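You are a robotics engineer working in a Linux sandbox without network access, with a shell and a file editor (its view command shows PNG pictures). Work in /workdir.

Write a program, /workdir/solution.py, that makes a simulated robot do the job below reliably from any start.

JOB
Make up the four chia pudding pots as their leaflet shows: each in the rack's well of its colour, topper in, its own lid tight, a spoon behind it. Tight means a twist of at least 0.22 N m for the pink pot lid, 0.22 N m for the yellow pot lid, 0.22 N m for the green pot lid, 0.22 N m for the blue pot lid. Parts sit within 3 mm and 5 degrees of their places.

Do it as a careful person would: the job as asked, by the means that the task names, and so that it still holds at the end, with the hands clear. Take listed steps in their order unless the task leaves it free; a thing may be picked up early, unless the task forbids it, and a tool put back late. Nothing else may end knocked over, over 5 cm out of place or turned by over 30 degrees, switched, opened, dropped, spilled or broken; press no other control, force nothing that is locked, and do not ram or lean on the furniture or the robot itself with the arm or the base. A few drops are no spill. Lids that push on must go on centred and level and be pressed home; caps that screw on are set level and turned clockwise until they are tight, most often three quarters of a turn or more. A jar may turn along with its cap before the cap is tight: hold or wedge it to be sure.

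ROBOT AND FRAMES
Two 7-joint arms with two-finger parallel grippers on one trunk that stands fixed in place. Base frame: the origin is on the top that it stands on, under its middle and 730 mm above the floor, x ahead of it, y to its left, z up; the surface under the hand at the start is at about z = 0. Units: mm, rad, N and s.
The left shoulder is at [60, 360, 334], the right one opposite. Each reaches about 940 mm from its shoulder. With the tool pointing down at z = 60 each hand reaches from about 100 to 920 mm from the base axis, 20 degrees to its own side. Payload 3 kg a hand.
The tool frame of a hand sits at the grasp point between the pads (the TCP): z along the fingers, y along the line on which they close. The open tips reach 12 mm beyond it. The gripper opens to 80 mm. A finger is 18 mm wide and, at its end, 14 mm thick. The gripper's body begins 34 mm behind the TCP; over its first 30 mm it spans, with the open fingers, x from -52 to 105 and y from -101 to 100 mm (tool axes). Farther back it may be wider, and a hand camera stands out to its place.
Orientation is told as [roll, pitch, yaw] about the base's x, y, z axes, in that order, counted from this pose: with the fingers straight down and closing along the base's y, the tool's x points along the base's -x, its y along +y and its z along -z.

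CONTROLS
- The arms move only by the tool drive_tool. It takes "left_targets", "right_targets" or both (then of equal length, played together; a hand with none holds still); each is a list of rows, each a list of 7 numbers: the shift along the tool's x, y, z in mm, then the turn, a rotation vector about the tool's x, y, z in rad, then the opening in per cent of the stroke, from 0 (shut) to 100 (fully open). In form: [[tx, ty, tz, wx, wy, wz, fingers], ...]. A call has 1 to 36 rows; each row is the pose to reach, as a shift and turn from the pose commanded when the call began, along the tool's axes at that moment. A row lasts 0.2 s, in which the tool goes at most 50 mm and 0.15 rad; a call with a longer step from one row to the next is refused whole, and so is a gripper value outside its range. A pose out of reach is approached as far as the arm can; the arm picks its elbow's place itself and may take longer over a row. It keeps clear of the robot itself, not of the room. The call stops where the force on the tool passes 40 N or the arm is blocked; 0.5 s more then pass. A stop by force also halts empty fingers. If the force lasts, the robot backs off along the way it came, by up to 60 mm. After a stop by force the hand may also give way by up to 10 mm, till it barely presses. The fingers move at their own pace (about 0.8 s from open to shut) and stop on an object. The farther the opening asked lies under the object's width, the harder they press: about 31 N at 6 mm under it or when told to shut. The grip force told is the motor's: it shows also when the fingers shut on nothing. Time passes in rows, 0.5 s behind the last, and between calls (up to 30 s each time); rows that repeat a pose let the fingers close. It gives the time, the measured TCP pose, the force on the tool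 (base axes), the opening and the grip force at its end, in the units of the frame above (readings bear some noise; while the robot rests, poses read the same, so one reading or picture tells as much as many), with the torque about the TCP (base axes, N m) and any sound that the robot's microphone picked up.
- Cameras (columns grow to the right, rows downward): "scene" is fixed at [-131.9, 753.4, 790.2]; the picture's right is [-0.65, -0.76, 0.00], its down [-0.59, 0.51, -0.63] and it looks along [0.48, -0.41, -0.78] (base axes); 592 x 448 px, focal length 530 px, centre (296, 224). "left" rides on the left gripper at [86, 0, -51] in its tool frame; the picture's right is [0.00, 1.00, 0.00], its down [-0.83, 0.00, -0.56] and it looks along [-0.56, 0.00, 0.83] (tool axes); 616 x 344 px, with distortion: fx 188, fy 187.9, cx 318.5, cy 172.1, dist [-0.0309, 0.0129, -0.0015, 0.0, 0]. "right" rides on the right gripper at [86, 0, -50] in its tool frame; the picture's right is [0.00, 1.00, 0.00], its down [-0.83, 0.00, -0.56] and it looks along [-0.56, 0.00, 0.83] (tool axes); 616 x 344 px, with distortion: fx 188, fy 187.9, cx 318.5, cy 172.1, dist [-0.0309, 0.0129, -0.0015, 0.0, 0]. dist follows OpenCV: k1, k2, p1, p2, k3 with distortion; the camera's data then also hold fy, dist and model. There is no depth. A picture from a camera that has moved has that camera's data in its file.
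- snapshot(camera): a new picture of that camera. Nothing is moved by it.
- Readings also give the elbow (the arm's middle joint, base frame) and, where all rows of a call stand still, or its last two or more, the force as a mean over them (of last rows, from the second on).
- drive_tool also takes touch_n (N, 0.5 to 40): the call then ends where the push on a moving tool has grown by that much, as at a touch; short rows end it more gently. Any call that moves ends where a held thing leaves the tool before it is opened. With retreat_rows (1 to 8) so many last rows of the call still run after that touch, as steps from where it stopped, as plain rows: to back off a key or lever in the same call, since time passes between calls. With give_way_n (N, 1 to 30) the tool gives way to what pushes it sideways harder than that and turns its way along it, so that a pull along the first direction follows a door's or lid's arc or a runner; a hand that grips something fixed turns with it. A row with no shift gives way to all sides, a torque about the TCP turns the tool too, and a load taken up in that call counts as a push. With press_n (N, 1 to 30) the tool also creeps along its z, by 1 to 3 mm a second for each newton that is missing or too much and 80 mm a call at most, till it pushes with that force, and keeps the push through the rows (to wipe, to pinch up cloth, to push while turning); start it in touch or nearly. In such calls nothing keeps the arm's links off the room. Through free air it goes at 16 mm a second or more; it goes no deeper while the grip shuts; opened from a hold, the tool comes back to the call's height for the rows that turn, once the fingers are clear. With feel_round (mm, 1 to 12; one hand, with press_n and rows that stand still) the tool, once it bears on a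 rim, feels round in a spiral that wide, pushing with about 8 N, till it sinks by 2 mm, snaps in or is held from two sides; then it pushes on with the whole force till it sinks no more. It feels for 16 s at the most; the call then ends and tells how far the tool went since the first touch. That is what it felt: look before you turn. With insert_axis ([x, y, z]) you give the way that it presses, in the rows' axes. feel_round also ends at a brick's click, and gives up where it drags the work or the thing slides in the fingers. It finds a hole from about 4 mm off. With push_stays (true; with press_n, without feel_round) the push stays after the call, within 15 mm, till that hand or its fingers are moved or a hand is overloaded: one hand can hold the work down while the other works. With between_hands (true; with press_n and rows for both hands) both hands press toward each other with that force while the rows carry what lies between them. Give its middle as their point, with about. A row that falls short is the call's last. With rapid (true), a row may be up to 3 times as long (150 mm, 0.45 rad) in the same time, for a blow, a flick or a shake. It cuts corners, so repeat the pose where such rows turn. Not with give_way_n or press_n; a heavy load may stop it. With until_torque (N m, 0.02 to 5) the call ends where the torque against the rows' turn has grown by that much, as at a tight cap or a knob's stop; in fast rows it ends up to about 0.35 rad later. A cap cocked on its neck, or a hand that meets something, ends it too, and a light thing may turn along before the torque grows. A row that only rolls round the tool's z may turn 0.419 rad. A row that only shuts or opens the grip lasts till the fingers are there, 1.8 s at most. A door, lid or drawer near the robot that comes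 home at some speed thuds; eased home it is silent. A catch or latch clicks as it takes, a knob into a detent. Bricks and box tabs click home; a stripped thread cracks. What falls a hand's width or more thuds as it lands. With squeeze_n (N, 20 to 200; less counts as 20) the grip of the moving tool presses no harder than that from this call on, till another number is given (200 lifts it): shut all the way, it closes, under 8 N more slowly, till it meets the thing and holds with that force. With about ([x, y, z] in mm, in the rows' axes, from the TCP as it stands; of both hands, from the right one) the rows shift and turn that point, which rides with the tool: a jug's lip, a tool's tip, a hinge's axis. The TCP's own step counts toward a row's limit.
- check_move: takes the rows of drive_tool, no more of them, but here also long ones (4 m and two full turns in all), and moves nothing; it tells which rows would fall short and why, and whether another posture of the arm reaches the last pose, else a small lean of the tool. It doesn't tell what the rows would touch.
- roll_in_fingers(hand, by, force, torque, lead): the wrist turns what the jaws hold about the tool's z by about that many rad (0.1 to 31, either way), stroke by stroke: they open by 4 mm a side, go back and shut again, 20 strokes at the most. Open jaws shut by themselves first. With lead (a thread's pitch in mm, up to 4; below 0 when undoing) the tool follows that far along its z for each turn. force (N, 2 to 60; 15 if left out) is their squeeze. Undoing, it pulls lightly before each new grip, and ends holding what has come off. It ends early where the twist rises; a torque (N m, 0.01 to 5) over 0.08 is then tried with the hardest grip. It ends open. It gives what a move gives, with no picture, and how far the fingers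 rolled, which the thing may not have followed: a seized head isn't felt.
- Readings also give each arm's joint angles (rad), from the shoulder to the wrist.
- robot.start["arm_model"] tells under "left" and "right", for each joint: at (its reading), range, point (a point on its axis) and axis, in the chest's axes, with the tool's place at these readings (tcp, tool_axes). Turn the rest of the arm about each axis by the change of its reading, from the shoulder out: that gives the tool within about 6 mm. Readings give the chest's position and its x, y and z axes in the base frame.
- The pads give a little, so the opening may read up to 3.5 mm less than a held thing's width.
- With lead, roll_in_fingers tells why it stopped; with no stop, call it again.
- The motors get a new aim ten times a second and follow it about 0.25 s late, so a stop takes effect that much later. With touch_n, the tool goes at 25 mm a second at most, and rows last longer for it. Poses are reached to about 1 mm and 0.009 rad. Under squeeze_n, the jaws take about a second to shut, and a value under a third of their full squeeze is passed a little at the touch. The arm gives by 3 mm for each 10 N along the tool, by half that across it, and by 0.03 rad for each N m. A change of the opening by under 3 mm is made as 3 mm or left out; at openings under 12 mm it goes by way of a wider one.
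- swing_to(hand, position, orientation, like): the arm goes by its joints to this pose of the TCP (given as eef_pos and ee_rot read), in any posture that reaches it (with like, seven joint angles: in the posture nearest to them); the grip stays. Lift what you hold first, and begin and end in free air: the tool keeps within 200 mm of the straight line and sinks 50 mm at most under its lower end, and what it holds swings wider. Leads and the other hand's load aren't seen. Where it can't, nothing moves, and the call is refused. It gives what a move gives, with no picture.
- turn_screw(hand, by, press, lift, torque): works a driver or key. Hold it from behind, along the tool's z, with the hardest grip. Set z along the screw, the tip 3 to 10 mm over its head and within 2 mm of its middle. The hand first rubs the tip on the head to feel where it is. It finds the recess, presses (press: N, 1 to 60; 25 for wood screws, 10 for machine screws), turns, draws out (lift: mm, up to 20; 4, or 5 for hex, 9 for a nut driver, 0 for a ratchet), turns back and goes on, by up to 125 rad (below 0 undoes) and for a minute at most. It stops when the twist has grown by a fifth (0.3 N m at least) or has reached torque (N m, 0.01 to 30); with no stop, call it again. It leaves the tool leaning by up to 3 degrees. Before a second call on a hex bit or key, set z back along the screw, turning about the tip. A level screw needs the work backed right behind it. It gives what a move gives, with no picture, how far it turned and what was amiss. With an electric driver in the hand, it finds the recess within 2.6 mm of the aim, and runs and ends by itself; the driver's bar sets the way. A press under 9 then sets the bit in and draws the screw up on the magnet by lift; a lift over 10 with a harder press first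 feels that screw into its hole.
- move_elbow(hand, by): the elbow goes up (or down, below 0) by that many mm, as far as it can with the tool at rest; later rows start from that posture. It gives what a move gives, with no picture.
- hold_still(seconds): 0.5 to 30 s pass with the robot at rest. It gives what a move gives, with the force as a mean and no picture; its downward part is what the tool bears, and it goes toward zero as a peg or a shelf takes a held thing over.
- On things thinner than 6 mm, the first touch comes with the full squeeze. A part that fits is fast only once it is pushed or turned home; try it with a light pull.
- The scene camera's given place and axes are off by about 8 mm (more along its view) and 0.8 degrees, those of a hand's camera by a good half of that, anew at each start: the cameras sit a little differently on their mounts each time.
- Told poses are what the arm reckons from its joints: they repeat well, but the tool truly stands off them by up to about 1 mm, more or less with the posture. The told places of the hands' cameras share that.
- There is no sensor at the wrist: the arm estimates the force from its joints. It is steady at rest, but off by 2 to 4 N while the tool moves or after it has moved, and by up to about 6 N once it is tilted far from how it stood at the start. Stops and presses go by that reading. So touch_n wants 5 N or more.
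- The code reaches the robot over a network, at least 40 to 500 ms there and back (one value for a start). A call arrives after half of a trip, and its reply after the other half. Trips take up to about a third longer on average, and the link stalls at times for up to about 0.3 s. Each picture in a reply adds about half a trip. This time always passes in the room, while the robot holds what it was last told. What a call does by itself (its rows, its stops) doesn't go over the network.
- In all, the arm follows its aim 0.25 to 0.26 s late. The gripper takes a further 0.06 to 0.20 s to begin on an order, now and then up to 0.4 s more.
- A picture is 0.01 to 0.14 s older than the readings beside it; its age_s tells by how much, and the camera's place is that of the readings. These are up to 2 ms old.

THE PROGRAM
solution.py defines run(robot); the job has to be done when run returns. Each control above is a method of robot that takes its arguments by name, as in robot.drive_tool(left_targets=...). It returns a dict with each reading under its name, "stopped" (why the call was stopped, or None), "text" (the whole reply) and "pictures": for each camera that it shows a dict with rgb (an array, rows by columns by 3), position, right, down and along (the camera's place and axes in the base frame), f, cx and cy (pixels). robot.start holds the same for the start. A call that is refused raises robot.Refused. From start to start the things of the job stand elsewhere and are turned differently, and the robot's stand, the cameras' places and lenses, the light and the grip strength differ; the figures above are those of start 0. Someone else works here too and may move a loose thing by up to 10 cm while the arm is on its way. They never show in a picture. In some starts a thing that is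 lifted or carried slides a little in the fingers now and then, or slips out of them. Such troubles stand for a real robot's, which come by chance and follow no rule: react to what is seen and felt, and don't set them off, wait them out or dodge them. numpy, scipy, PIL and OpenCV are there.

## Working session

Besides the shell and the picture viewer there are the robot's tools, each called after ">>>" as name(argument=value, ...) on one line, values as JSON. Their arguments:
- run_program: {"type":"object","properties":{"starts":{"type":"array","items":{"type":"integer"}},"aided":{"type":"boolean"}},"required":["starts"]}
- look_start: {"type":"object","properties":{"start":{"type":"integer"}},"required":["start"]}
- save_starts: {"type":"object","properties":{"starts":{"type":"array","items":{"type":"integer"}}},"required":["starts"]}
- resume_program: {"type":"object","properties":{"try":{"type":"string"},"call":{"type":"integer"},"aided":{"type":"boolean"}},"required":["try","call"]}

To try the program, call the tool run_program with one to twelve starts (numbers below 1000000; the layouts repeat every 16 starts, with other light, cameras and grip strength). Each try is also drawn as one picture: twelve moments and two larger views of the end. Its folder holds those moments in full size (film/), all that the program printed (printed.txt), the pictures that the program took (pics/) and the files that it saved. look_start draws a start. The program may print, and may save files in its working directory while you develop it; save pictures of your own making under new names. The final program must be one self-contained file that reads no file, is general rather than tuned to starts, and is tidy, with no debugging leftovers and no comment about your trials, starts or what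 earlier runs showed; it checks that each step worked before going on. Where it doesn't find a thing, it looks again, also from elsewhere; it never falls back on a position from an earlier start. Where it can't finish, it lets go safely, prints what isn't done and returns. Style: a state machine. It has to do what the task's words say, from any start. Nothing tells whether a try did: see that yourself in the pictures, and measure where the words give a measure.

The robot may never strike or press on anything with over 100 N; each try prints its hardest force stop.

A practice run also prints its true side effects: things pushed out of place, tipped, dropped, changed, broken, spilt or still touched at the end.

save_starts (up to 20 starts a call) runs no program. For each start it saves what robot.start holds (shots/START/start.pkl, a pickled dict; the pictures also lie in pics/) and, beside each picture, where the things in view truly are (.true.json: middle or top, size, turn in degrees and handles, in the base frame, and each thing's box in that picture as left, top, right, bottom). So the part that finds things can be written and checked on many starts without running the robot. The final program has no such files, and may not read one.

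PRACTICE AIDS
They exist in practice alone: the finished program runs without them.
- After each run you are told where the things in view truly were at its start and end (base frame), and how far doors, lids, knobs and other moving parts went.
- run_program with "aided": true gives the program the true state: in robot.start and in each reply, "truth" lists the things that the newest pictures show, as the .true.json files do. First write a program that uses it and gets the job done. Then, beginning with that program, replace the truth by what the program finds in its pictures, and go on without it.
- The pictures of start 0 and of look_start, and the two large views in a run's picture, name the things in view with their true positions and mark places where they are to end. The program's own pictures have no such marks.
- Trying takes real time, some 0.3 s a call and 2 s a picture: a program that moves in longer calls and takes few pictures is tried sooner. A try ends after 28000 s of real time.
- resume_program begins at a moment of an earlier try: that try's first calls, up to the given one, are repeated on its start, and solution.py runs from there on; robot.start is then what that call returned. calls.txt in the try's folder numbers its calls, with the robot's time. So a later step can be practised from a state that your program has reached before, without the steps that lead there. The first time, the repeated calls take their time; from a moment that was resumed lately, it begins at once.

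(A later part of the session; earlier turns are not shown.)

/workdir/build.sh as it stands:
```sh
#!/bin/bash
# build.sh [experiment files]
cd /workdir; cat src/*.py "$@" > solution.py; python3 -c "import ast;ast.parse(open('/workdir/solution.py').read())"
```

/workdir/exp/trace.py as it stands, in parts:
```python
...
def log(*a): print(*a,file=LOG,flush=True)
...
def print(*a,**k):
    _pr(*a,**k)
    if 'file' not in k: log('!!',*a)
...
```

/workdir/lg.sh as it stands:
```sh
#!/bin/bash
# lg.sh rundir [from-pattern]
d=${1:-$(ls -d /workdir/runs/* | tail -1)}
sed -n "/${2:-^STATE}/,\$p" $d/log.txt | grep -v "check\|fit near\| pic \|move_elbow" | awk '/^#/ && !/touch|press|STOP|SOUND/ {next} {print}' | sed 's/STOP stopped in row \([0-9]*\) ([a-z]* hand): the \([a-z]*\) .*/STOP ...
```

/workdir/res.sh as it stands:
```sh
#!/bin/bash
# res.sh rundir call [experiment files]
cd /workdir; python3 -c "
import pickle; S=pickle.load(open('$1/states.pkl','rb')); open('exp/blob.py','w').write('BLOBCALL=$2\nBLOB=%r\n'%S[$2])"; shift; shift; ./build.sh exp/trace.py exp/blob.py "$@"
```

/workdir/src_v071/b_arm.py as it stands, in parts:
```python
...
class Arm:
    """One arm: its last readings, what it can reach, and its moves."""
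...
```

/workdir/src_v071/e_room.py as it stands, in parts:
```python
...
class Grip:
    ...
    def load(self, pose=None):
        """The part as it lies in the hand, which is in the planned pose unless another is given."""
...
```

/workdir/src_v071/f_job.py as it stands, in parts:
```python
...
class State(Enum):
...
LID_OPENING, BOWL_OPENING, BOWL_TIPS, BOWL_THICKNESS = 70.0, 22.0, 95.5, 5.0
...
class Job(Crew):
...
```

>>> run_program(starts=[1078,1079,1080,1081,1082,1083,1084,1085,1087,1088,1089,1090])

```text
start 1078: the program ran to its end; ended at 1571 s after 719 calls; force stops 0; side effects: none; picture: runs/071_start1078/film.png
truly, at the start (base frame, mm): white pot rack middle [314.0, 152.0, 20.0], turned -91.0 degrees; pink pudding pot middle [346.0, -153.0, 39.0], turned -79.0 degrees; strawberry topper middle [169.0, -140.0, 13.0], turned 91.0 degrees; bamboo spoon middle [473.0, 204.0, 20.0], turned 88.0 degrees; yellow pudding pot middle [491.0, 304.0, 39.0], turned -74.0 degrees; granola topper middle [181.0, 267.0, 13.0], turned -94.0 degrees; bamboo spoon middle [471.0, 158.0, 20.0], turned 88.0 degrees; green pudding pot middle [393.0, 454.0, 39.0], turned -62.0 degrees; strawberry topper middle [313.0, 403.0, 13.0], turned -90.0 degrees; bamboo spoon middle [469.0, 112.0, 20.0], turned 88.0 degrees; blue pudding pot middle [501.0, -45.0, 39.0], turned -92.0 degrees; granola topper middle [330.0, -73.0, 13.0], turned -92.0 degrees; bamboo spoon middle [467.0, 66.0, 20.0], turned 88.0 degrees; pink pot lid middle [212.0, 469.0, 14.0], turned -92.0 degrees; yellow pot lid middle [164.0, -46.0, 14.0], turned -73.0 degrees; green pot lid middle [477.0, -152.0, 14.0], turned -85.0 degrees
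truly, at the end (base frame, mm): white pot rack middle [318.0, 152.0, 20.0], turned -91.0 degrees; pink pudding pot middle [307.0, 282.0, 45.0], turned 100.0 degrees; strawberry topper middle [303.0, 109.0, 84.0], turned 24.0 degrees; bamboo spoon middle [356.0, 22.0, 66.0], turned 89.0 degrees; yellow pudding pot middle [304.0, 196.0, 45.0], turned -25.0 degrees; granola topper middle [301.0, 22.0, 84.0], turned -165.0 degrees; bamboo spoon middle [360.0, 194.0, 66.0], turned 89.0 degrees; green pudding pot middle [303.0, 109.0, 45.0], turned 172.0 degrees; strawberry topper middle [307.0, 282.0, 84.0], turned 128.0 degrees; bamboo spoon middle [358.0, 109.0, 66.0], turned 89.0 degrees; blue pudding pot middle [300.0, 23.0, 45.0], turned 113.0 degrees; granola topper middle [304.0, 196.0, 84.0], turned -81.0 degrees; bamboo spoon middle [362.0, 280.0, 66.0], turned 88.0 degrees; pink pot lid middle [307.0, 282.0, 86.0], turned -10.0 degrees; yellow pot lid middle [304.0, 196.0, 86.0], turned 71.0 degrees; green pot lid middle [303.0, 109.0, 86.0], turned 151.0 degrees
blue pot in its well: the fingers closed to 0 mm instead of on the blue pot
All four pots are made up.

start 1079: the program ran to its end; ended at 1392 s after 726 calls; force stops 0; side effects: none; picture: runs/071_start1079/film.png
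truly, at the start (base frame, mm): white pot rack middle [273.0, 100.0, 20.0], turned -90.0 degrees; pink pudding pot middle [271.0, -204.0, 39.0], turned -111.0 degrees; strawberry topper middle [89.0, -203.0, 13.0], turned -65.0 degrees; bamboo spoon middle [421.0, 191.0, 20.0], turned 87.0 degrees; yellow pudding pot middle [407.0, 286.0, 39.0], turned -120.0 degrees; granola topper middle [72.0, 212.0, 13.0], turned -61.0 degrees; bamboo spoon middle [419.0, 145.0, 20.0], turned 87.0 degrees; green pudding pot middle [306.0, 407.0, 39.0], turned -61.0 degrees; strawberry topper middle [165.0, 243.0, 13.0], turned -76.0 degrees; bamboo spoon middle [416.0, 99.0, 20.0], turned 87.0 degrees; blue pudding pot middle [436.0, -60.0, 39.0], turned -120.0 degrees; granola topper middle [313.0, -120.0, 13.0], turned -86.0 degrees; bamboo spoon middle [414.0, 53.0, 20.0], turned 87.0 degrees; pink pot lid middle [180.0, 381.0, 14.0], turned -90.0 degrees; yellow pot lid middle [106.0, -8.0, 14.0], turned -90.0 degrees; green pot lid middle [473.0, -194.0, 14.0], turned -71.0 degrees
truly, at the end (base frame, mm): white pot rack middle [275.0, 98.0, 20.0], turned -90.0 degrees; pink pudding pot middle [261.0, 227.0, 45.0], turned 75.0 degrees; strawberry topper middle [260.0, 54.0, 84.0], turned -145.0 degrees; bamboo spoon middle [315.0, 140.0, 66.0], turned 90.0 degrees; yellow pudding pot middle [260.0, 141.0, 45.0], turned 130.0 degrees; granola topper middle [261.0, -32.0, 84.0], turned -126.0 degrees; bamboo spoon middle [315.0, 227.0, 66.0], turned 90.0 degrees; green pudding pot middle [260.0, 54.0, 45.0], turned 159.0 degrees; strawberry topper middle [261.0, 227.0, 84.0], turned -150.0 degrees; bamboo spoon middle [315.0, 55.0, 66.0], turned 90.0 degrees; blue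 pudding pot middle [260.0, -32.0, 45.0], turned 125.0 degrees; granola topper middle [260.0, 141.0, 84.0], turned -156.0 degrees; bamboo spoon middle [315.0, -32.0, 66.0], turned 90.0 degrees; pink pot lid middle [261.0, 227.0, 86.0], turned 52.0 degrees; yellow pot lid middle [260.0, 141.0, 86.0], turned 13.0 degrees; green pot lid middle [260.0, 54.0, 86.0], turned 132.0 degrees
All four pots are made up.

start 1080: the program ran to its end; ended at 1642 s after 672 calls; force stops 0; side effects: none; picture: runs/071_start1080/film.png
truly, at the start (base frame, mm): white pot rack middle [323.0, 250.0, 20.0], turned -90.0 degrees; pink pudding pot middle [333.0, -55.0, 39.0], turned -93.0 degrees; bamboo spoon middle [464.0, 313.0, 20.0], turned 89.0 degrees; yellow pudding pot middle [499.0, 389.0, 39.0], turned -93.0 degrees; granola topper middle [210.0, 349.0, 13.0], turned -27.0 degrees; bamboo spoon middle [464.0, 267.0, 20.0], turned 89.0 degrees; green pudding pot middle [428.0, 444.0, 39.0], turned -93.0 degrees; strawberry topper middle [343.0, 480.0, 13.0], turned -103.0 degrees; bamboo spoon middle [463.0, 221.0, 20.0], turned 89.0 degrees; blue pudding pot middle [453.0, 59.0, 39.0], turned -117.0 degrees; granola topper middle [365.0, 27.0, 13.0], turned -86.0 degrees; bamboo spoon middle [462.0, 175.0, 20.0], turned 89.0 degrees; pink pot lid middle [99.0, 513.0, 14.0], turned 67.0 degrees; yellow pot lid middle [195.0, 131.0, 14.0], turned -103.0 degrees; green pot lid middle [548.0, -56.0, 14.0], turned -83.0 degrees; blue pot lid middle [520.0, 567.0, 14.0], turned -63.0 degrees
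truly, at the end (base frame, mm): white pot rack middle [327.0, 250.0, 20.0], turned -91.0 degrees; pink pudding pot middle [314.0, 380.0, 45.0], turned 109.0 degrees; strawberry topper middle [311.0, 208.0, 84.0], turned 125.0 degrees; bamboo spoon middle [367.0, 293.0, 66.0], turned 90.0 degrees; yellow pudding pot middle [313.0, 294.0, 45.0], turned -22.0 degrees; granola topper middle [311.0, 121.0, 84.0], turned 21.0 degrees; bamboo spoon middle [368.0, 379.0, 66.0], turned 89.0 degrees; green pudding pot middle [312.0, 208.0, 45.0], turned 167.0 degrees; strawberry topper middle [313.0, 380.0, 84.0], turned 128.0 degrees; bamboo spoon middle [366.0, 207.0, 66.0], turned 90.0 degrees; blue pudding pot middle [311.0, 121.0, 45.0], turned 171.0 degrees; granola topper middle [313.0, 294.0, 84.0], turned -135.0 degrees; bamboo spoon middle [365.0, 121.0, 66.0], turned 90.0 degrees; pink pot lid middle [314.0, 380.0, 86.0], turned -159.0 degrees; yellow pot lid middle [313.0, 294.0, 86.0], turned 171.0 degrees; green pot lid middle [312.0, 208.0, 86.0], turned 60.0 degrees
All four pots are made up.

start 1081: the program ran to its end; ended at 1507 s after 689 calls; force stops 0; side effects: none; picture: runs/071_start1081/film.png
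truly, at the start (base frame, mm): white pot rack middle [323.0, 350.0, 20.0], turned -90.0 degrees; pink pudding pot middle [393.0, 56.0, 39.0], turned -93.0 degrees; bamboo spoon middle [467.0, 411.0, 20.0], turned 90.0 degrees; yellow pudding pot middle [473.0, 572.0, 39.0], turned -122.0 degrees; granola topper middle [161.0, 510.0, 13.0], turned -113.0 degrees; bamboo spoon middle [467.0, 365.0, 20.0], turned 90.0 degrees; green pudding pot middle [327.0, 662.0, 39.0], turned -92.0 degrees; strawberry topper middle [321.0, 572.0, 13.0], turned -73.0 degrees; bamboo spoon middle [467.0, 319.0, 20.0], turned 90.0 degrees; blue pudding pot middle [492.0, 148.0, 39.0], turned -75.0 degrees; granola topper middle [332.0, 136.0, 13.0], turned -86.0 degrees; bamboo spoon middle [467.0, 273.0, 20.0], turned 90.0 degrees; pink pot lid middle [176.0, 628.0, 14.0], turned 97.0 degrees; yellow pot lid middle [184.0, 216.0, 14.0], turned -72.0 degrees; green pot lid middle [555.0, 43.0, 14.0], turned -69.0 degrees; blue pot lid middle [481.0, 669.0, 14.0], turned -71.0 degrees
truly, at the end (base frame, mm): white pot rack middle [326.0, 352.0, 20.0], turned -90.0 degrees; pink pudding pot middle [312.0, 482.0, 45.0], turned -93.0 degrees; strawberry topper middle [311.0, 309.0, 84.0], turned 162.0 degrees; bamboo spoon middle [369.0, 393.0, 66.0], turned 89.0 degrees; yellow pudding pot middle [311.0, 396.0, 45.0], turned 68.0 degrees; granola topper middle [310.0, 225.0, 84.0], turned 82.0 degrees; bamboo spoon middle [370.0, 479.0, 66.0], turned 89.0 degrees; green pudding pot middle [311.0, 310.0, 45.0], turned 104.0 degrees; strawberry topper middle [313.0, 482.0, 84.0], turned 142.0 degrees; bamboo spoon middle [366.0, 309.0, 66.0], turned 89.0 degrees; blue pudding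 pot middle [310.0, 224.0, 45.0], turned 18.0 degrees; granola topper middle [312.0, 396.0, 84.0], turned -95.0 degrees; bamboo spoon middle [365.0, 223.0, 66.0], turned 90.0 degrees; pink pot lid middle [312.0, 482.0, 86.0], turned -142.0 degrees; yellow pot lid middle [311.0, 396.0, 86.0], turned 131.0 degrees; green pot lid middle [311.0, 310.0, 86.0], turned -148.0 degrees
All four pots are made up.

start 1082: the program ran to its end; ended at 1407 s after 719 calls; force stops 0; side effects: none; picture: runs/071_start1082/film.png
truly, at the start (base frame, mm): white pot rack middle [323.0, 350.0, 20.0], turned -90.0 degrees; pink pudding pot middle [345.0, 40.0, 39.0], turned -95.0 degrees; strawberry topper middle [141.0, 47.0, 13.0], turned 139.0 degrees; bamboo spoon middle [468.0, 425.0, 20.0], turned 86.0 degrees; yellow pudding pot middle [500.0, 568.0, 39.0], turned -99.0 degrees; granola topper middle [174.0, 485.0, 13.0], turned -77.0 degrees; bamboo spoon middle [465.0, 379.0, 20.0], turned 86.0 degrees; green pudding pot middle [365.0, 651.0, 39.0], turned -70.0 degrees; strawberry topper middle [232.0, 578.0, 13.0], turned -88.0 degrees; bamboo spoon middle [463.0, 334.0, 20.0], turned 86.0 degrees; blue pudding pot middle [462.0, 134.0, 39.0], turned -60.0 degrees; granola topper middle [361.0, 118.0, 13.0], turned -88.0 degrees; bamboo spoon middle [460.0, 288.0, 20.0], turned 86.0 degrees; yellow pot lid middle [127.0, 205.0, 14.0], turned -118.0 degrees; green pot lid middle [554.0, 29.0, 14.0], turned -93.0 degrees; blue pot lid middle [468.0, 659.0, 14.0], turned 104.0 degrees
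truly, at the end (base frame, mm): white pot rack middle [326.0, 353.0, 20.0], turned -90.0 degrees; pink pudding pot middle [311.0, 483.0, 45.0], turned -37.0 degrees; strawberry topper middle [311.0, 311.0, 84.0], turned 73.0 degrees; bamboo spoon middle [367.0, 224.0, 66.0], turned 90.0 degrees; yellow pudding pot middle [312.0, 396.0, 45.0], turned 19.0 degrees; granola topper middle [312.0, 223.0, 84.0], turned 81.0 degrees; bamboo spoon middle [367.0, 396.0, 66.0], turned 91.0 degrees; green pudding pot middle [312.0, 311.0, 45.0], turned 114.0 degrees; strawberry topper middle [311.0, 482.0, 84.0], turned 178.0 degrees; bamboo spoon middle [367.0, 310.0, 66.0], turned 91.0 degrees; blue pudding pot middle [312.0, 224.0, 45.0], turned -153.0 degrees; granola topper middle [312.0, 396.0, 84.0], turned -110.0 degrees; bamboo spoon middle [366.0, 482.0, 66.0], turned 90.0 degrees; pink pot lid middle [311.0, 483.0, 86.0], turned 47.0 degrees; yellow pot lid middle [312.0, 396.0, 86.0], turned 72.0 degrees; green pot lid middle [312.0, 311.0, 86.0], turned 174.0 degrees
All four pots are made up.

start 1083: the program ran to its end; ended at 1459 s after 709 calls; force stops 0; side effects: none; picture: runs/071_start1083/film.png
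truly, at the start (base frame, mm): white pot rack middle [323.0, 50.0, 20.0], turned -90.0 degrees; pink pudding pot middle [399.0, -268.0, 39.0], turned -103.0 degrees; strawberry topper middle [299.0, -242.0, 13.0], turned -85.0 degrees; bamboo spoon middle [452.0, 132.0, 20.0], turned 91.0 degrees; yellow pudding pot middle [482.0, 209.0, 39.0], turned -77.0 degrees; granola topper middle [214.0, 128.0, 13.0], turned -107.0 degrees; bamboo spoon middle [453.0, 86.0, 20.0], turned 91.0 degrees; green pudding pot middle [306.0, 354.0, 39.0], turned 125.0 degrees; strawberry topper middle [369.0, 268.0, 13.0], turned -77.0 degrees; bamboo spoon middle [454.0, 40.0, 20.0], turned 91.0 degrees; blue pudding pot middle [441.0, -111.0, 39.0], turned -83.0 degrees; granola topper middle [336.0, -167.0, 13.0], turned -87.0 degrees; bamboo spoon middle [454.0, -6.0, 20.0], turned 91.0 degrees; pink pot lid middle [180.0, 259.0, 14.0], turned 25.0 degrees; yellow pot lid middle [185.0, -93.0, 14.0], turned -70.0 degrees; green pot lid middle [482.0, -193.0, 14.0], turned -88.0 degrees
truly, at the end (base frame, mm): white pot rack middle [324.0, 50.0, 20.0], turned -90.0 degrees; pink pudding pot middle [310.0, 179.0, 45.0], turned 135.0 degrees; strawberry topper middle [309.0, 8.0, 84.0], turned 96.0 degrees; bamboo spoon middle [364.0, -79.0, 66.0], turned 90.0 degrees; yellow pudding pot middle [309.0, 94.0, 45.0], turned -136.0 degrees; granola topper middle [309.0, -80.0, 84.0], turned 156.0 degrees; bamboo spoon middle [365.0, 179.0, 66.0], turned 90.0 degrees; green pudding pot middle [309.0, 8.0, 45.0], turned 150.0 degrees; strawberry topper middle [310.0, 179.0, 84.0], turned -130.0 degrees; bamboo spoon middle [365.0, 93.0, 66.0], turned 89.0 degrees; blue pudding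 pot middle [309.0, -80.0, 45.0], turned -163.0 degrees; granola topper middle [310.0, 93.0, 84.0], turned -88.0 degrees; bamboo spoon middle [364.0, 7.0, 66.0], turned 90.0 degrees; pink pot lid middle [310.0, 179.0, 86.0], turned -148.0 degrees; yellow pot lid middle [309.0, 94.0, 86.0], turned 132.0 degrees; green pot lid middle [309.0, 8.0, 86.0], turned 86.0 degrees
green pot in its well: the fingers closed to 0 mm instead of on the green pot
All four pots are made up.

start 1084: the program ran to its end; ended at 1274 s after 652 calls; force stops 0; side effects: none; picture: runs/071_start1084/film.png
truly, at the start (base frame, mm): white pot rack middle [336.0, 51.0, 20.0], turned -90.0 degrees; pink pudding pot middle [381.0, -257.0, 39.0], turned -86.0 degrees; strawberry topper middle [133.0, -224.0, 13.0], turned -61.0 degrees; bamboo spoon middle [471.0, 119.0, 20.0], turned 90.0 degrees; yellow pudding pot middle [483.0, 253.0, 39.0], turned -95.0 degrees; granola topper middle [184.0, 194.0, 13.0], turned -105.0 degrees; bamboo spoon middle [471.0, 73.0, 20.0], turned 90.0 degrees; green pudding pot middle [347.0, 352.0, 39.0], turned -102.0 degrees; strawberry topper middle [329.0, 271.0, 13.0], turned -79.0 degrees; bamboo spoon middle [471.0, 27.0, 20.0], turned 90.0 degrees; blue pudding pot middle [462.0, -135.0, 39.0], turned -97.0 degrees; granola topper middle [319.0, -165.0, 13.0], turned -95.0 degrees; bamboo spoon middle [471.0, -19.0, 20.0], turned 90.0 degrees; pink pot lid middle [193.0, 352.0, 14.0], turned -54.0 degrees; yellow pot lid middle [206.0, -96.0, 14.0], turned 174.0 degrees; green pot lid middle [504.0, -256.0, 14.0], turned -96.0 degrees
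truly, at the end (base frame, mm): white pot rack middle [339.0, 50.0, 20.0], turned -91.0 degrees; pink pudding pot middle [326.0, 179.0, 45.0], turned -178.0 degrees; strawberry topper middle [325.0, 7.0, 84.0], turned -153.0 degrees; bamboo spoon middle [380.0, 93.0, 66.0], turned 89.0 degrees; yellow pudding pot middle [325.0, 94.0, 45.0], turned -106.0 degrees; granola topper middle [324.0, -80.0, 84.0], turned -90.0 degrees; bamboo spoon middle [381.0, 179.0, 66.0], turned 90.0 degrees; green pudding pot middle [324.0, 8.0, 45.0], turned 6.0 degrees; strawberry topper middle [327.0, 179.0, 84.0], turned -112.0 degrees; bamboo spoon middle [379.0, 6.0, 66.0], turned 89.0 degrees; blue pudding pot middle [324.0, -79.0, 45.0], turned -142.0 degrees; granola topper middle [326.0, 94.0, 84.0], turned -156.0 degrees; bamboo spoon middle [378.0, -80.0, 66.0], turned 89.0 degrees; pink pot lid middle [326.0, 179.0, 86.0], turned -174.0 degrees; yellow pot lid middle [325.0, 94.0, 86.0], turned 16.0 degrees; green pot lid middle [324.0, 8.0, 86.0], turned 75.0 degrees
All four pots are made up.

start 1085: the program ran to its end; ended at 1276 s after 635 calls; force stops 0; side effects: none; picture: runs/071_start1085/film.png
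truly, at the start (base frame, mm): white pot rack middle [334.0, 347.0, 20.0], turned -90.0 degrees; pink pudding pot middle [330.0, 36.0, 39.0], turned -97.0 degrees; strawberry topper middle [119.0, 66.0, 13.0], turned -91.0 degrees; bamboo spoon middle [470.0, 419.0, 20.0], turned 90.0 degrees; yellow pudding pot middle [457.0, 559.0, 39.0], turned -106.0 degrees; granola topper middle [114.0, 486.0, 13.0], turned -91.0 degrees; bamboo spoon middle [470.0, 373.0, 20.0], turned 90.0 degrees; green pudding pot middle [365.0, 673.0, 39.0], turned -68.0 degrees; strawberry topper middle [363.0, 576.0, 13.0], turned 120.0 degrees; bamboo spoon middle [470.0, 327.0, 20.0], turned 90.0 degrees; blue pudding pot middle [488.0, 185.0, 39.0], turned -116.0 degrees; granola topper middle [397.0, 117.0, 13.0], turned -175.0 degrees; bamboo spoon middle [470.0, 281.0, 20.0], turned 90.0 degrees; pink pot lid middle [217.0, 541.0, 14.0], turned -28.0 degrees; yellow pot lid middle [185.0, 162.0, 14.0], turned -79.0 degrees; green pot lid middle [498.0, 11.0, 14.0], turned 98.0 degrees
truly, at the end (base frame, mm): white pot rack middle [335.0, 349.0, 20.0], turned -90.0 degrees; pink pudding pot middle [322.0, 479.0, 45.0], turned -59.0 degrees; strawberry topper middle [320.0, 306.0, 84.0], turned -172.0 degrees; bamboo spoon middle [376.0, 392.0, 66.0], turned 90.0 degrees; yellow pudding pot middle [321.0, 393.0, 45.0], turned 112.0 degrees; granola topper middle [319.0, 220.0, 84.0], turned 99.0 degrees; bamboo spoon middle [377.0, 478.0, 66.0], turned 89.0 degrees; green pudding pot middle [321.0, 307.0, 45.0], turned 52.0 degrees; strawberry topper middle [322.0, 479.0, 84.0], turned 29.0 degrees; bamboo spoon middle [375.0, 306.0, 66.0], turned 90.0 degrees; blue pudding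 pot middle [319.0, 220.0, 45.0], turned -16.0 degrees; granola topper middle [321.0, 393.0, 84.0], turned 131.0 degrees; bamboo spoon middle [375.0, 220.0, 66.0], turned 90.0 degrees; pink pot lid middle [322.0, 479.0, 86.0], turned 123.0 degrees; yellow pot lid middle [321.0, 393.0, 86.0], turned -169.0 degrees; green pot lid middle [321.0, 307.0, 86.0], turned -80.0 degrees
All four pots are made up.

start 1087: the program ran to its end; ended at 1633 s after 753 calls; force stops 0; side effects: none; picture: runs/071_start1087/film.png
truly, at the start (base frame, mm): white pot rack middle [300.0, 50.0, 20.0], turned -89.0 degrees; pink pudding pot middle [325.0, -255.0, 39.0], turned -90.0 degrees; strawberry topper middle [177.0, -263.0, 13.0], turned 40.0 degrees; bamboo spoon middle [463.0, 152.0, 20.0], turned 77.0 degrees; yellow pudding pot middle [415.0, 266.0, 39.0], turned -102.0 degrees; granola topper middle [134.0, 144.0, 13.0], turned -55.0 degrees; bamboo spoon middle [453.0, 107.0, 20.0], turned 77.0 degrees; green pudding pot middle [324.0, 363.0, 39.0], turned -69.0 degrees; strawberry topper middle [327.0, 276.0, 13.0], turned -109.0 degrees; bamboo spoon middle [442.0, 62.0, 20.0], turned 77.0 degrees; blue pudding pot middle [443.0, -121.0, 39.0], turned -94.0 degrees; granola topper middle [343.0, -172.0, 13.0], turned 108.0 degrees; bamboo spoon middle [432.0, 17.0, 20.0], turned 77.0 degrees; pink pot lid middle [220.0, 345.0, 14.0], turned -96.0 degrees; yellow pot lid middle [185.0, -146.0, 14.0], turned -118.0 degrees; green pot lid middle [505.0, -279.0, 14.0], turned -67.0 degrees
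truly, at the end (base frame, mm): white pot rack middle [303.0, 53.0, 20.0], turned -90.0 degrees; pink pudding pot middle [288.0, 182.0, 45.0], turned 179.0 degrees; strawberry topper middle [288.0, 10.0, 84.0], turned -101.0 degrees; bamboo spoon middle [344.0, -77.0, 66.0], turned 90.0 degrees; yellow pudding pot middle [288.0, 96.0, 45.0], turned -161.0 degrees; granola topper middle [289.0, -76.0, 84.0], turned -106.0 degrees; bamboo spoon middle [344.0, 9.0, 66.0], turned 90.0 degrees; green pudding pot middle [288.0, 10.0, 45.0], turned 165.0 degrees; strawberry topper middle [288.0, 182.0, 84.0], turned -128.0 degrees; bamboo spoon middle [343.0, 95.0, 66.0], turned 90.0 degrees; blue pudding pot middle [289.0, -77.0, 45.0], turned 178.0 degrees; granola topper middle [288.0, 96.0, 84.0], turned 88.0 degrees; bamboo spoon middle [343.0, 182.0, 66.0], turned 90.0 degrees; pink pot lid middle [288.0, 182.0, 86.0], turned 75.0 degrees; yellow pot lid middle [288.0, 96.0, 86.0], turned 75.0 degrees; green pot lid middle [288.0, 10.0, 86.0], turned 136.0 degrees
green pot in its well: the fingers closed to 0 mm instead of on the green pot
blue pot in its well: the left arm was stopped on its way (stopped in row 4 (left hand): the held thing left the tool; the commanded pose is now the measured one)
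All four pots are made up.

start 1088: the program ran to its end; ended at 1334 s after 672 calls; force stops 0; side effects: none; picture: runs/071_start1088/film.png
truly, at the start (base frame, mm): white pot rack middle [323.0, 250.0, 20.0], turned -90.0 degrees; pink pudding pot middle [370.0, -64.0, 39.0], turned -104.0 degrees; strawberry topper middle [281.0, -59.0, 13.0], turned 85.0 degrees; bamboo spoon middle [470.0, 319.0, 20.0], turned 90.0 degrees; yellow pudding pot middle [441.0, 415.0, 39.0], turned -78.0 degrees; granola topper middle [213.0, 480.0, 13.0], turned -117.0 degrees; bamboo spoon middle [470.0, 273.0, 20.0], turned 90.0 degrees; green pudding pot middle [310.0, 547.0, 39.0], turned 106.0 degrees; strawberry topper middle [345.0, 470.0, 13.0], turned -93.0 degrees; bamboo spoon middle [471.0, 227.0, 20.0], turned 90.0 degrees; blue pudding pot middle [429.0, 97.0, 39.0], turned -107.0 degrees; granola topper middle [323.0, 11.0, 13.0], turned -89.0 degrees; bamboo spoon middle [471.0, 181.0, 20.0], turned 90.0 degrees; pink pot lid middle [100.0, 505.0, 14.0], turned -139.0 degrees; green pot lid middle [506.0, -87.0, 14.0], turned 72.0 degrees; blue pot lid middle [460.0, 560.0, 14.0], turned -71.0 degrees
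truly, at the end (base frame, mm): white pot rack middle [324.0, 246.0, 20.0], turned -91.0 degrees; pink pudding pot middle [312.0, 376.0, 45.0], turned 82.0 degrees; strawberry topper middle [309.0, 203.0, 84.0], turned -86.0 degrees; bamboo spoon middle [366.0, 288.0, 66.0], turned 89.0 degrees; yellow pudding pot middle [311.0, 289.0, 45.0], turned 176.0 degrees; granola topper middle [307.0, 116.0, 84.0], turned 105.0 degrees; bamboo spoon middle [369.0, 372.0, 66.0], turned 89.0 degrees; green pudding pot middle [309.0, 203.0, 45.0], turned -35.0 degrees; strawberry topper middle [311.0, 376.0, 84.0], turned 154.0 degrees; bamboo spoon middle [364.0, 202.0, 66.0], turned 89.0 degrees; blue pudding pot middle [307.0, 117.0, 45.0], turned -164.0 degrees; granola topper middle [311.0, 290.0, 84.0], turned -114.0 degrees; bamboo spoon middle [362.0, 116.0, 66.0], turned 89.0 degrees; pink pot lid middle [312.0, 376.0, 86.0], turned 31.0 degrees; yellow pot lid middle [311.0, 289.0, 86.0], turned 106.0 degrees; green pot lid middle [309.0, 203.0, 86.0], turned -114.0 degrees
blue lid on: the fingers closed to 0 mm instead of on the blue lid
All four pots are made up.

start 1089: the program ran to its end; ended at 1342 s after 654 calls; force stops 0; side effects: none; picture: runs/071_start1089/film.png
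truly, at the start (base frame, mm): white pot rack middle [334.0, 148.0, 20.0], turned -90.0 degrees; pink pudding pot middle [390.0, -167.0, 39.0], turned -106.0 degrees; bamboo spoon middle [466.0, 183.0, 20.0], turned 89.0 degrees; yellow pudding pot middle [449.0, 326.0, 39.0], turned -119.0 degrees; granola topper middle [195.0, 371.0, 13.0], turned -103.0 degrees; bamboo spoon middle [465.0, 137.0, 20.0], turned 89.0 degrees; green pudding pot middle [377.0, 461.0, 39.0], turned -89.0 degrees; strawberry topper middle [227.0, 295.0, 13.0], turned -85.0 degrees; bamboo spoon middle [464.0, 91.0, 20.0], turned 89.0 degrees; blue pudding pot middle [478.0, -68.0, 39.0], turned -109.0 degrees; granola topper middle [347.0, -84.0, 13.0], turned -163.0 degrees; bamboo spoon middle [463.0, 45.0, 20.0], turned 89.0 degrees; pink pot lid middle [198.0, 465.0, 14.0], turned -78.0 degrees; yellow pot lid middle [240.0, -107.0, 14.0], turned -66.0 degrees; green pot lid middle [470.0, -173.0, 14.0], turned 0.0 degrees; blue pot lid middle [554.0, 466.0, 14.0], turned -102.0 degrees
truly, at the end (base frame, mm): white pot rack middle [337.0, 147.0, 20.0], turned -90.0 degrees; pink pudding pot middle [321.0, 276.0, 45.0], turned 106.0 degrees; strawberry topper middle [322.0, 105.0, 84.0], turned 143.0 degrees; bamboo spoon middle [376.0, 277.0, 66.0], turned 90.0 degrees; yellow pudding pot middle [322.0, 191.0, 45.0], turned 120.0 degrees; granola topper middle [322.0, 17.0, 84.0], turned 163.0 degrees; bamboo spoon middle [379.0, 188.0, 66.0], turned 90.0 degrees; green pudding pot middle [322.0, 105.0, 45.0], turned 151.0 degrees; strawberry topper middle [322.0, 276.0, 84.0], turned -144.0 degrees; bamboo spoon middle [378.0, 18.0, 66.0], turned 90.0 degrees; blue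 pudding pot middle [323.0, 17.0, 45.0], turned 157.0 degrees; granola topper middle [321.0, 191.0, 84.0], turned 126.0 degrees; bamboo spoon middle [380.0, 102.0, 66.0], turned 90.0 degrees; pink pot lid middle [321.0, 276.0, 86.0], turned 45.0 degrees; yellow pot lid middle [322.0, 191.0, 86.0], turned 35.0 degrees; green pot lid middle [322.0, 105.0, 86.0], turned -107.0 degrees
All four pots are made up.

start 1090: the program ran to its end; ended at 1467 s after 720 calls; force stops 1, the hardest at 46 N; side effects: none; picture: runs/071_start1090/film.png
truly, at the start (base frame, mm): white pot rack middle [272.0, 51.0, 20.0], turned -89.0 degrees; pink pudding pot middle [300.0, -273.0, 39.0], turned -83.0 degrees; strawberry topper middle [81.0, -221.0, 13.0], turned -115.0 degrees; bamboo spoon middle [421.0, 119.0, 20.0], turned 90.0 degrees; yellow pudding pot middle [399.0, 185.0, 39.0], turned -94.0 degrees; granola topper middle [50.0, 153.0, 13.0], turned -94.0 degrees; bamboo spoon middle [421.0, 73.0, 20.0], turned 90.0 degrees; green pudding pot middle [270.0, 363.0, 39.0], turned -152.0 degrees; strawberry topper middle [151.0, 137.0, 13.0], turned -80.0 degrees; bamboo spoon middle [421.0, 27.0, 20.0], turned 90.0 degrees; blue pudding pot middle [436.0, -142.0, 39.0], turned -96.0 degrees; granola topper middle [345.0, -196.0, 13.0], turned -92.0 degrees; bamboo spoon middle [421.0, -19.0, 20.0], turned 90.0 degrees; pink pot lid middle [161.0, 250.0, 14.0], turned -168.0 degrees; yellow pot lid middle [199.0, -205.0, 14.0], turned -123.0 degrees; green pot lid middle [458.0, -279.0, 14.0], turned -88.0 degrees
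truly, at the end (base frame, mm): white pot rack middle [275.0, 49.0, 20.0], turned -89.0 degrees; pink pudding pot middle [259.0, 178.0, 45.0], turned 150.0 degrees; strawberry topper middle [258.0, 178.0, 84.0], turned 158.0 degrees; bamboo spoon middle [314.0, 179.0, 66.0], turned 91.0 degrees; yellow pudding pot middle [260.0, 92.0, 45.0], turned 139.0 degrees; granola topper middle [263.0, -80.0, 84.0], turned 163.0 degrees; bamboo spoon middle [315.0, 92.0, 66.0], turned 91.0 degrees; green pudding pot middle [261.0, 6.0, 45.0], turned 89.0 degrees; strawberry topper middle [261.0, 6.0, 84.0], turned -60.0 degrees; bamboo spoon middle [319.0, 5.0, 66.0], turned 91.0 degrees; blue pudding pot middle [263.0, -81.0, 45.0], turned 141.0 degrees; granola topper middle [260.0, 92.0, 84.0], turned -159.0 degrees; bamboo spoon middle [318.0, -80.0, 66.0], turned 91.0 degrees; pink pot lid middle [259.0, 178.0, 86.0], turned 67.0 degrees; yellow pot lid middle [260.0, 92.0, 86.0], turned -48.0 degrees; green pot lid middle [261.0, 6.0, 86.0], turned 93.0 degrees
All four pots are made up.
```

```bash
cd /workdir; ls runs/071_start1081; for s in 1081 1089 1079; do echo $s; sed -n '/== inspect/,$p' runs/071_start$s/log.txt | grep "look_at"; done; ./lg.sh runs/071_start1081 "== fetch spoon" | head -60
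```

```text
calls.txt
film
film.png
fits.pkl
log.txt
pics
printed.txt
saved.pkl
solution.py
states.pkl
world.pkl
1081
   look_at [310.2 223.9  72. ] tilt 0.0 sup 0.81
   look_at [366.6 223.5   6.5] tilt 1.6 sup 0.85
   look_at [311.1 310.   72.3] tilt 0.2 sup 0.79
   look_at [367.6 309.3   6.6] tilt 1.6 sup 0.80
   look_at [311.9 395.6  72.5] tilt 0.1 sup 0.90
   look_at [367.4 395.9   6.8] tilt 2.7 sup 0.83
   look_at [313.  482.1  73. ] tilt 0.2 sup 0.76
   look_at [367.2 480.6   8.6] tilt 2.4 sup 0.72
1089
   look_at [322.8  17.2  72.6] tilt 0.2 sup 0.92
   look_at [379.9  19.2   6.3] tilt 2.0 sup 0.78
   look_at [322.3 104.4  72.6] tilt 0.2 sup 0.87
   look_at [378.7 103.7   6.7] tilt 2.1 sup 0.93
   look_at [322.1 190.9  73. ] tilt 0.2 sup 0.94
   look_at [378.6 191.1   7.2] tilt 2.4 sup 0.96
   look_at [321.7 276.9  72.8] tilt 0.6 sup 0.85
   look_at [378.4 276.7   7.2] tilt 1.5 sup 0.91
1079
   look_at [260.1 -31.1  72.5] tilt 0.1 sup 0.92
   look_at [316.3 -31.6   5.7] tilt 1.9 sup 0.77
   look_at [260.1  54.4  72. ] tilt 0.2 sup 0.66
   look_at [315.3  54.    6.4] tilt 1.2 sup 0.51
   look_at [260.3 141.6  72.3] tilt 0.3 sup 0.87
   look_at [316.3 141.3   6.6] tilt 1.3 sup 0.81
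   look_at [260.6 227.2  72.5] tilt 0.5 sup 0.80
   look_at [316.7 227.8   6.4] tilt 1.4 sup 0.87
== fetch spoon behind the pink pot
   approach left spoon [406.2 364.4  19.5] cost 172 yaw -0 lean 36 hold 59.0+1 tilt 0
   fit spoon comb [451.5 341.2   0. ] d [ 0.3 -0.2  0. ] tilt 0.0 sup 0.84 n 128
   fit spoon [407.9 363.9  19.5] d [ 1.5 -0.3  0. ] tilt 90.0 sup 0.81 n 126
#532 l16 t1120 [466.9 363.7  50.8] [-0.1 36. ] F [3.7 0.8 5.1] Mz 0.00 w26.3 touch_n=9
#533 l8 t1123 [467.2 363.9  20.6] [-0.1 36. ] F [ 0.2 -0.2  4.5] Mz 0.15 w26.3 touch_n=7.0
== insert spoon behind the pink pot
   fit spoon [367.3 481.1  84.1] d [ 0.1 -0.3 -0.7] tilt 0.7 sup 0.97 n 71
   fit spoon [367.3 481.1  82.5] d [ 0.1 -0.3  2.7] tilt 0.7 sup 0.91 n 68
   fit spoon [367.4 481.1  74.2] d [ 0.1 -0.3 -0.7] tilt 0.7 sup 0.75 n 64
   fit spoon [367.4 481.1  68.9] d [ 0.1 -0.3 -1. ] tilt 0.7 sup 0.71 n 66
   measure_load [47.7  0.  36.4] lean -53.6
   fit rack [324.4 351.3   0.3] d [-0.2 -1.2  0.3] tilt 0.0 sup 0.85 n 351
   aim [366.9 479.7  29.2]
   short_of 14.7
#542 l5 t1142 [368.1 480.2  89.7] [-150.3  -53.7] F [ 1.8 -2.4  5.7] Mz -0.07 w6.8 touch_n=5
   short_of 0.5
   short_of 0.5
   fit spoon [367.  479.5   5.5] d [ 0.  -0.3 -0.5] tilt 0.3 sup 0.90 n 85
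   fit spoon [367.  479.5   5.5] d [ 0.  -0.3 -8.5] tilt 0.3 sup 0.90 n 85
   fit spoon [366.8 479.5  20.2] d [-0.1 -0.3 -1.8] tilt 1.0 sup 0.53 n 50
   fit spoon [366.9 479.6  27.3] d [-0.1 -0.2 -2.7] tilt 0.8 sup 0.46 n 43
   look_at [367.  479.5   5.5] tilt 0.3 sup 0.90
STATE 545
== turn spoon facing the pink pot
   hover_for left lean 0 -60 -> 89
   fit rack [325.1 351.7  -0.8] d [ 0.7  0.4 -0.8] tilt 0.0 sup 0.59 n 89
#551 l8 t1158 [366.7 480.3 113.8] [-60.1   0. ] F [ 1.7 -0.7  2.4] Mz 0.13 w21.8 touch_n=7.0
STATE 555
== fetch spoon behind the yellow pot
   approach left spoon [406.5 410.2  19.5] cost 181 yaw 0 lean 36 hold 59.0+1 tilt 0
   fit spoon comb [450.5 340.2   0. ] d [-0.9 -1.   0. ] tilt 0.0 sup 0.80 n 121
   fit spoon [407.  410.2  19.5] d [1.3 0.9 0. ] tilt 90.0 sup 0.96 n 150
#562 l16 t1186 [466.4 409.4  50.8] [ 0.1 35.8] F [-0.5 -2.1  4. ] Mz -0.12 w25.6 touch_n=9
#563 l8 t1188 [465.9 410.5  21.2] [-0.2 36.2] F [ 1.2 -2.   3.7] Mz -0.16 w25.6 touch_n=7.0
== insert spoon behind the yellow pot
   fit spoon [366.4 393.5  84.7] d [-0.2 -0.5 -0.2] tilt 0.5 sup 0.92 n 66
   fit spoon [366.4 393.5  82. ] d [-0.2 -0.5  2. ] tilt 0.5 sup 0.77 n 60
   fit spoon [366.4 393.4  73.5] d [-0.2 -0.6 -1.4] tilt 0.5 sup 0.74 n 64
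   fit spoon [366.4 393.5  73.1] d [-0.2 -0.5  3.1] tilt 0.5 sup 0.76 n 66
   measure_load [47.4  0.3 35.7] lean -53.9
   fit rack [324.  352.5  -0.4] d [-1.   0.8 -0.4] tilt 0.0 sup 0.86 n 259
   aim [365.4 395.2  28.7]
   short_of 14.8
#572 l5 t1213 [367.  395.1  87.7] [159.9 -53.8] F [ 2.1 -2.6  6.1] Mz -0.11 w6.7 touch_n=5
   short_of -0.3
   short_of -0.3
   fit spoon [365.5 395.1   5.3] d [ 0.2 -0.1 -0.7] tilt 0.8 sup 0.86 n 81
   fit spoon [365.8 395.8  11.4] d [ 0.5  0.6 -2.6] tilt 1.4 sup 0.59 n 55
   fit spoon [365.5 395.1  19.7] d [ 0.1 -0.1 -2.3] tilt 0.4 sup 0.49 n 46
   fit spoon [364.1 393.8  33.7] d [-1.3 -1.4  3.7] tilt 3.2 sup 0.23 n 22
   look_at [365.5 395.1   5.3] tilt 0.8 sup 0.86
STATE 575
== turn spoon facing the yellow pot
   hover_for left lean 0 70 -> -90
   fit rack [326.  352.6  -0.1] d [ 2.   0.2 -0.1] tilt 0.0 sup 0.71 n 140
#582 l8 t1236 [367.6 395.6 113.5] [70.2 -0.1] F [ 0.6 -0.2  5. ] Mz 0.06 w21.8 touch_n=7.0
STATE 586
== fetch spoon behind the green pot
   approach left spoon [405.5 317.3  19.5] cost 204 yaw -0 lean 36 hold 59.0+1 tilt 0
```

```bash
cd /workdir; ls shots | head -3; f=$(ls shots/0/*/*.true.json shots/0/*.true.json 2>/dev/null | head -1); python3 -c "
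import json,sys
d=json.load(open('$f'))
print(type(d)); 
x=d if isinstance(d,list) else d.get('things',d)
for t in x:
    if 'spoon' in str(t) or 'rack' in str(t): print(t)
" | head -8; tail -3 runs/071_start1081/calls.txt; ls start0/pics
```

```text
0
1
10
<class 'dict'>
{'name': 'white pot rack', 'centre': [323.0, 250.0, 20.0], 'size': [340.0, 102.0, 40.0], 'yaw': -90.0, 'tilt': 0, 'foot_top_z': [0.0, 40.0], 'box': [13, -13, 341, 71]}
{'name': 'bamboo spoon', 'centre': [471.0, 319.0, 20.0], 'size': [23.0, 7.0, 119.0], 'yaw': 90.0, 'tilt': 90, 'foot_top_z': [16.0, 23.0], 'box': [261, 99, 280, 171]}
{'name': 'bamboo spoon', 'centre': [471.0, 273.0, 20.0], 'size': [23.0, 7.0, 119.0], 'yaw': 90.0, 'tilt': 90, 'foot_top_z': [16.0, 23.0], 'box': [228, 99, 253, 171]}
{'name': 'bamboo spoon', 'centre': [471.0, 227.0, 20.0], 'size': [23.0, 7.0, 119.0], 'yaw': 90.0, 'tilt': 90, 'foot_top_z': [16.0, 23.0], 'box': [196, 99, 228, 171]}
{'name': 'bamboo spoon', 'centre': [471.0, 181.0, 20.0], 'size': [23.0, 7.0, 119.0], 'yaw': 90.0, 'tilt': 90, 'foot_top_z': [16.0, 23.0], 'box': [164, 99, 201, 171]}
{'name': 'grey spoon comb', 'centre': [455.0, 250.0, 10.0], 'size': [180.0, 72.0, 20.0], 'yaw': -90.0, 'tilt': 0, 'foot_top_z': [0.0, 20.0], 'box': [156, 102, 286, 149]}
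687 1505.5 s drive_tool
688 1506.7 s move_elbow
689 1507.0 s snapshot
000_left.json
000_left.png
000_right.json
000_right.png
000_scene.json
000_scene.png
```

View /workdir/runs/071_start1081/film.png

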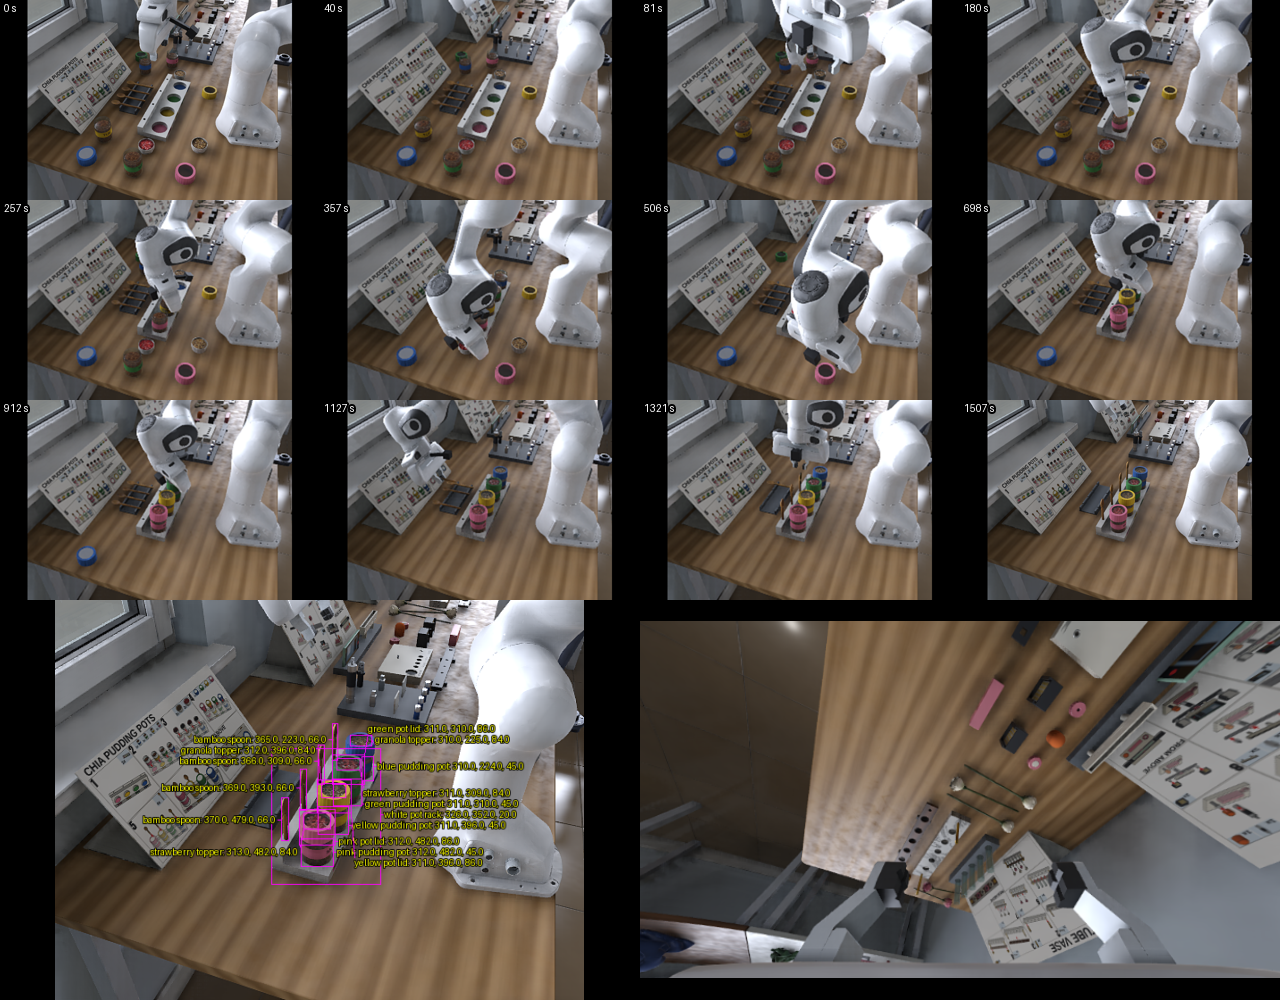

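```bash
cd /workdir; grep -n STATE runs/071_start1081/log.txt | tail -10; cat > exp/e51.py <<'EOF'
def tell(job,tag):
    out=job.worker.robot.snapshot(camera='scene') if False else job.worker.robot.r.snapshot(camera='scene')
    NCALL[0]+=1
    T=out['truth']; T=T if isinstance(T,list) else T['things']
    log('TRUTH',tag,[(t['centre'],t['yaw'],t['tilt']) for t in T if t['name']=='bamboo spoon' and t['centre'][2]>50 or 'rack' in t['name']])
_c3=Job.choose
def _c4(self):
    tell(self,'choose'); return _c3(self)
Job.choose=_c4
_so=Arm.set_opening
def _so2(self,o):
    if o==BOWL_OPENING: tell(JOB[0],'held %s'%self.place)
    _so(self,o)
    if o==BOWL_OPENING: tell(JOB[0],'open')
Arm.set_opening=_so2
Job.inspect=lambda self: State.END
EOF
./res.sh runs/071_start1081 545 exp/e51.py
```

```text
696:STATE 479
749:STATE 526
787:STATE 545
801:STATE 555
840:STATE 575
855:STATE 586
895:STATE 607
908:STATE 616
946:STATE 635
963:STATE 648
```

>>> resume_program(try="071_start1081", call=545, aided=true)

```text
start 1081: the program ran to its end; ended at 1399 s after 117 calls; force stops 0; side effects: none; picture: runs/072_start1081/film.png
truly, at the start (base frame, mm): white pot rack middle [323.0, 350.0, 20.0], turned -90.0 degrees; pink pudding pot middle [393.0, 56.0, 39.0], turned -93.0 degrees; bamboo spoon middle [467.0, 411.0, 20.0], turned 90.0 degrees; yellow pudding pot middle [473.0, 572.0, 39.0], turned -122.0 degrees; granola topper middle [161.0, 510.0, 13.0], turned -113.0 degrees; bamboo spoon middle [467.0, 365.0, 20.0], turned 90.0 degrees; green pudding pot middle [327.0, 662.0, 39.0], turned -92.0 degrees; strawberry topper middle [321.0, 572.0, 13.0], turned -73.0 degrees; bamboo spoon middle [467.0, 319.0, 20.0], turned 90.0 degrees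; blue pudding pot middle [492.0, 148.0, 39.0], turned -75.0 degrees; granola topper middle [332.0, 136.0, 13.0], turned -86.0 degrees; bamboo spoon middle [467.0, 273.0, 20.0], turned 90.0 degrees; pink pot lid middle [176.0, 628.0, 14.0], turned 97.0 degrees; yellow pot lid middle [184.0, 216.0, 14.0], turned -72.0 degrees; green pot lid middle [555.0, 43.0, 14.0], turned -69.0 degrees; blue pot lid middle [481.0, 669.0, 14.0], turned -71.0 degrees
truly, at the end (base frame, mm): white pot rack middle [326.0, 352.0, 20.0], turned -91.0 degrees; pink pudding pot middle [312.0, 482.0, 45.0], turned -93.0 degrees; strawberry topper middle [311.0, 309.0, 84.0], turned 162.0 degrees; bamboo spoon middle [367.0, 395.0, 66.0], turned 90.0 degrees; yellow pudding pot middle [312.0, 395.0, 45.0], turned 68.0 degrees; granola topper middle [310.0, 224.0, 84.0], turned 82.0 degrees; bamboo spoon middle [367.0, 481.0, 66.0], turned 89.0 degrees; green pudding pot middle [311.0, 310.0, 45.0], turned 104.0 degrees; strawberry topper middle [313.0, 482.0, 84.0], turned 142.0 degrees; bamboo spoon middle [366.0, 309.0, 66.0], turned 89.0 degrees; blue pudding pot middle [310.0, 224.0, 45.0], turned 18.0 degrees; granola topper middle [312.0, 396.0, 84.0], turned -95.0 degrees; bamboo spoon middle [365.0, 223.0, 66.0], turned 90.0 degrees; pink pot lid middle [312.0, 482.0, 86.0], turned -142.0 degrees; yellow pot lid middle [311.0, 395.0, 86.0], turned 131.0 degrees; green pot lid middle [311.0, 310.0, 86.0], turned -148.0 degrees
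```

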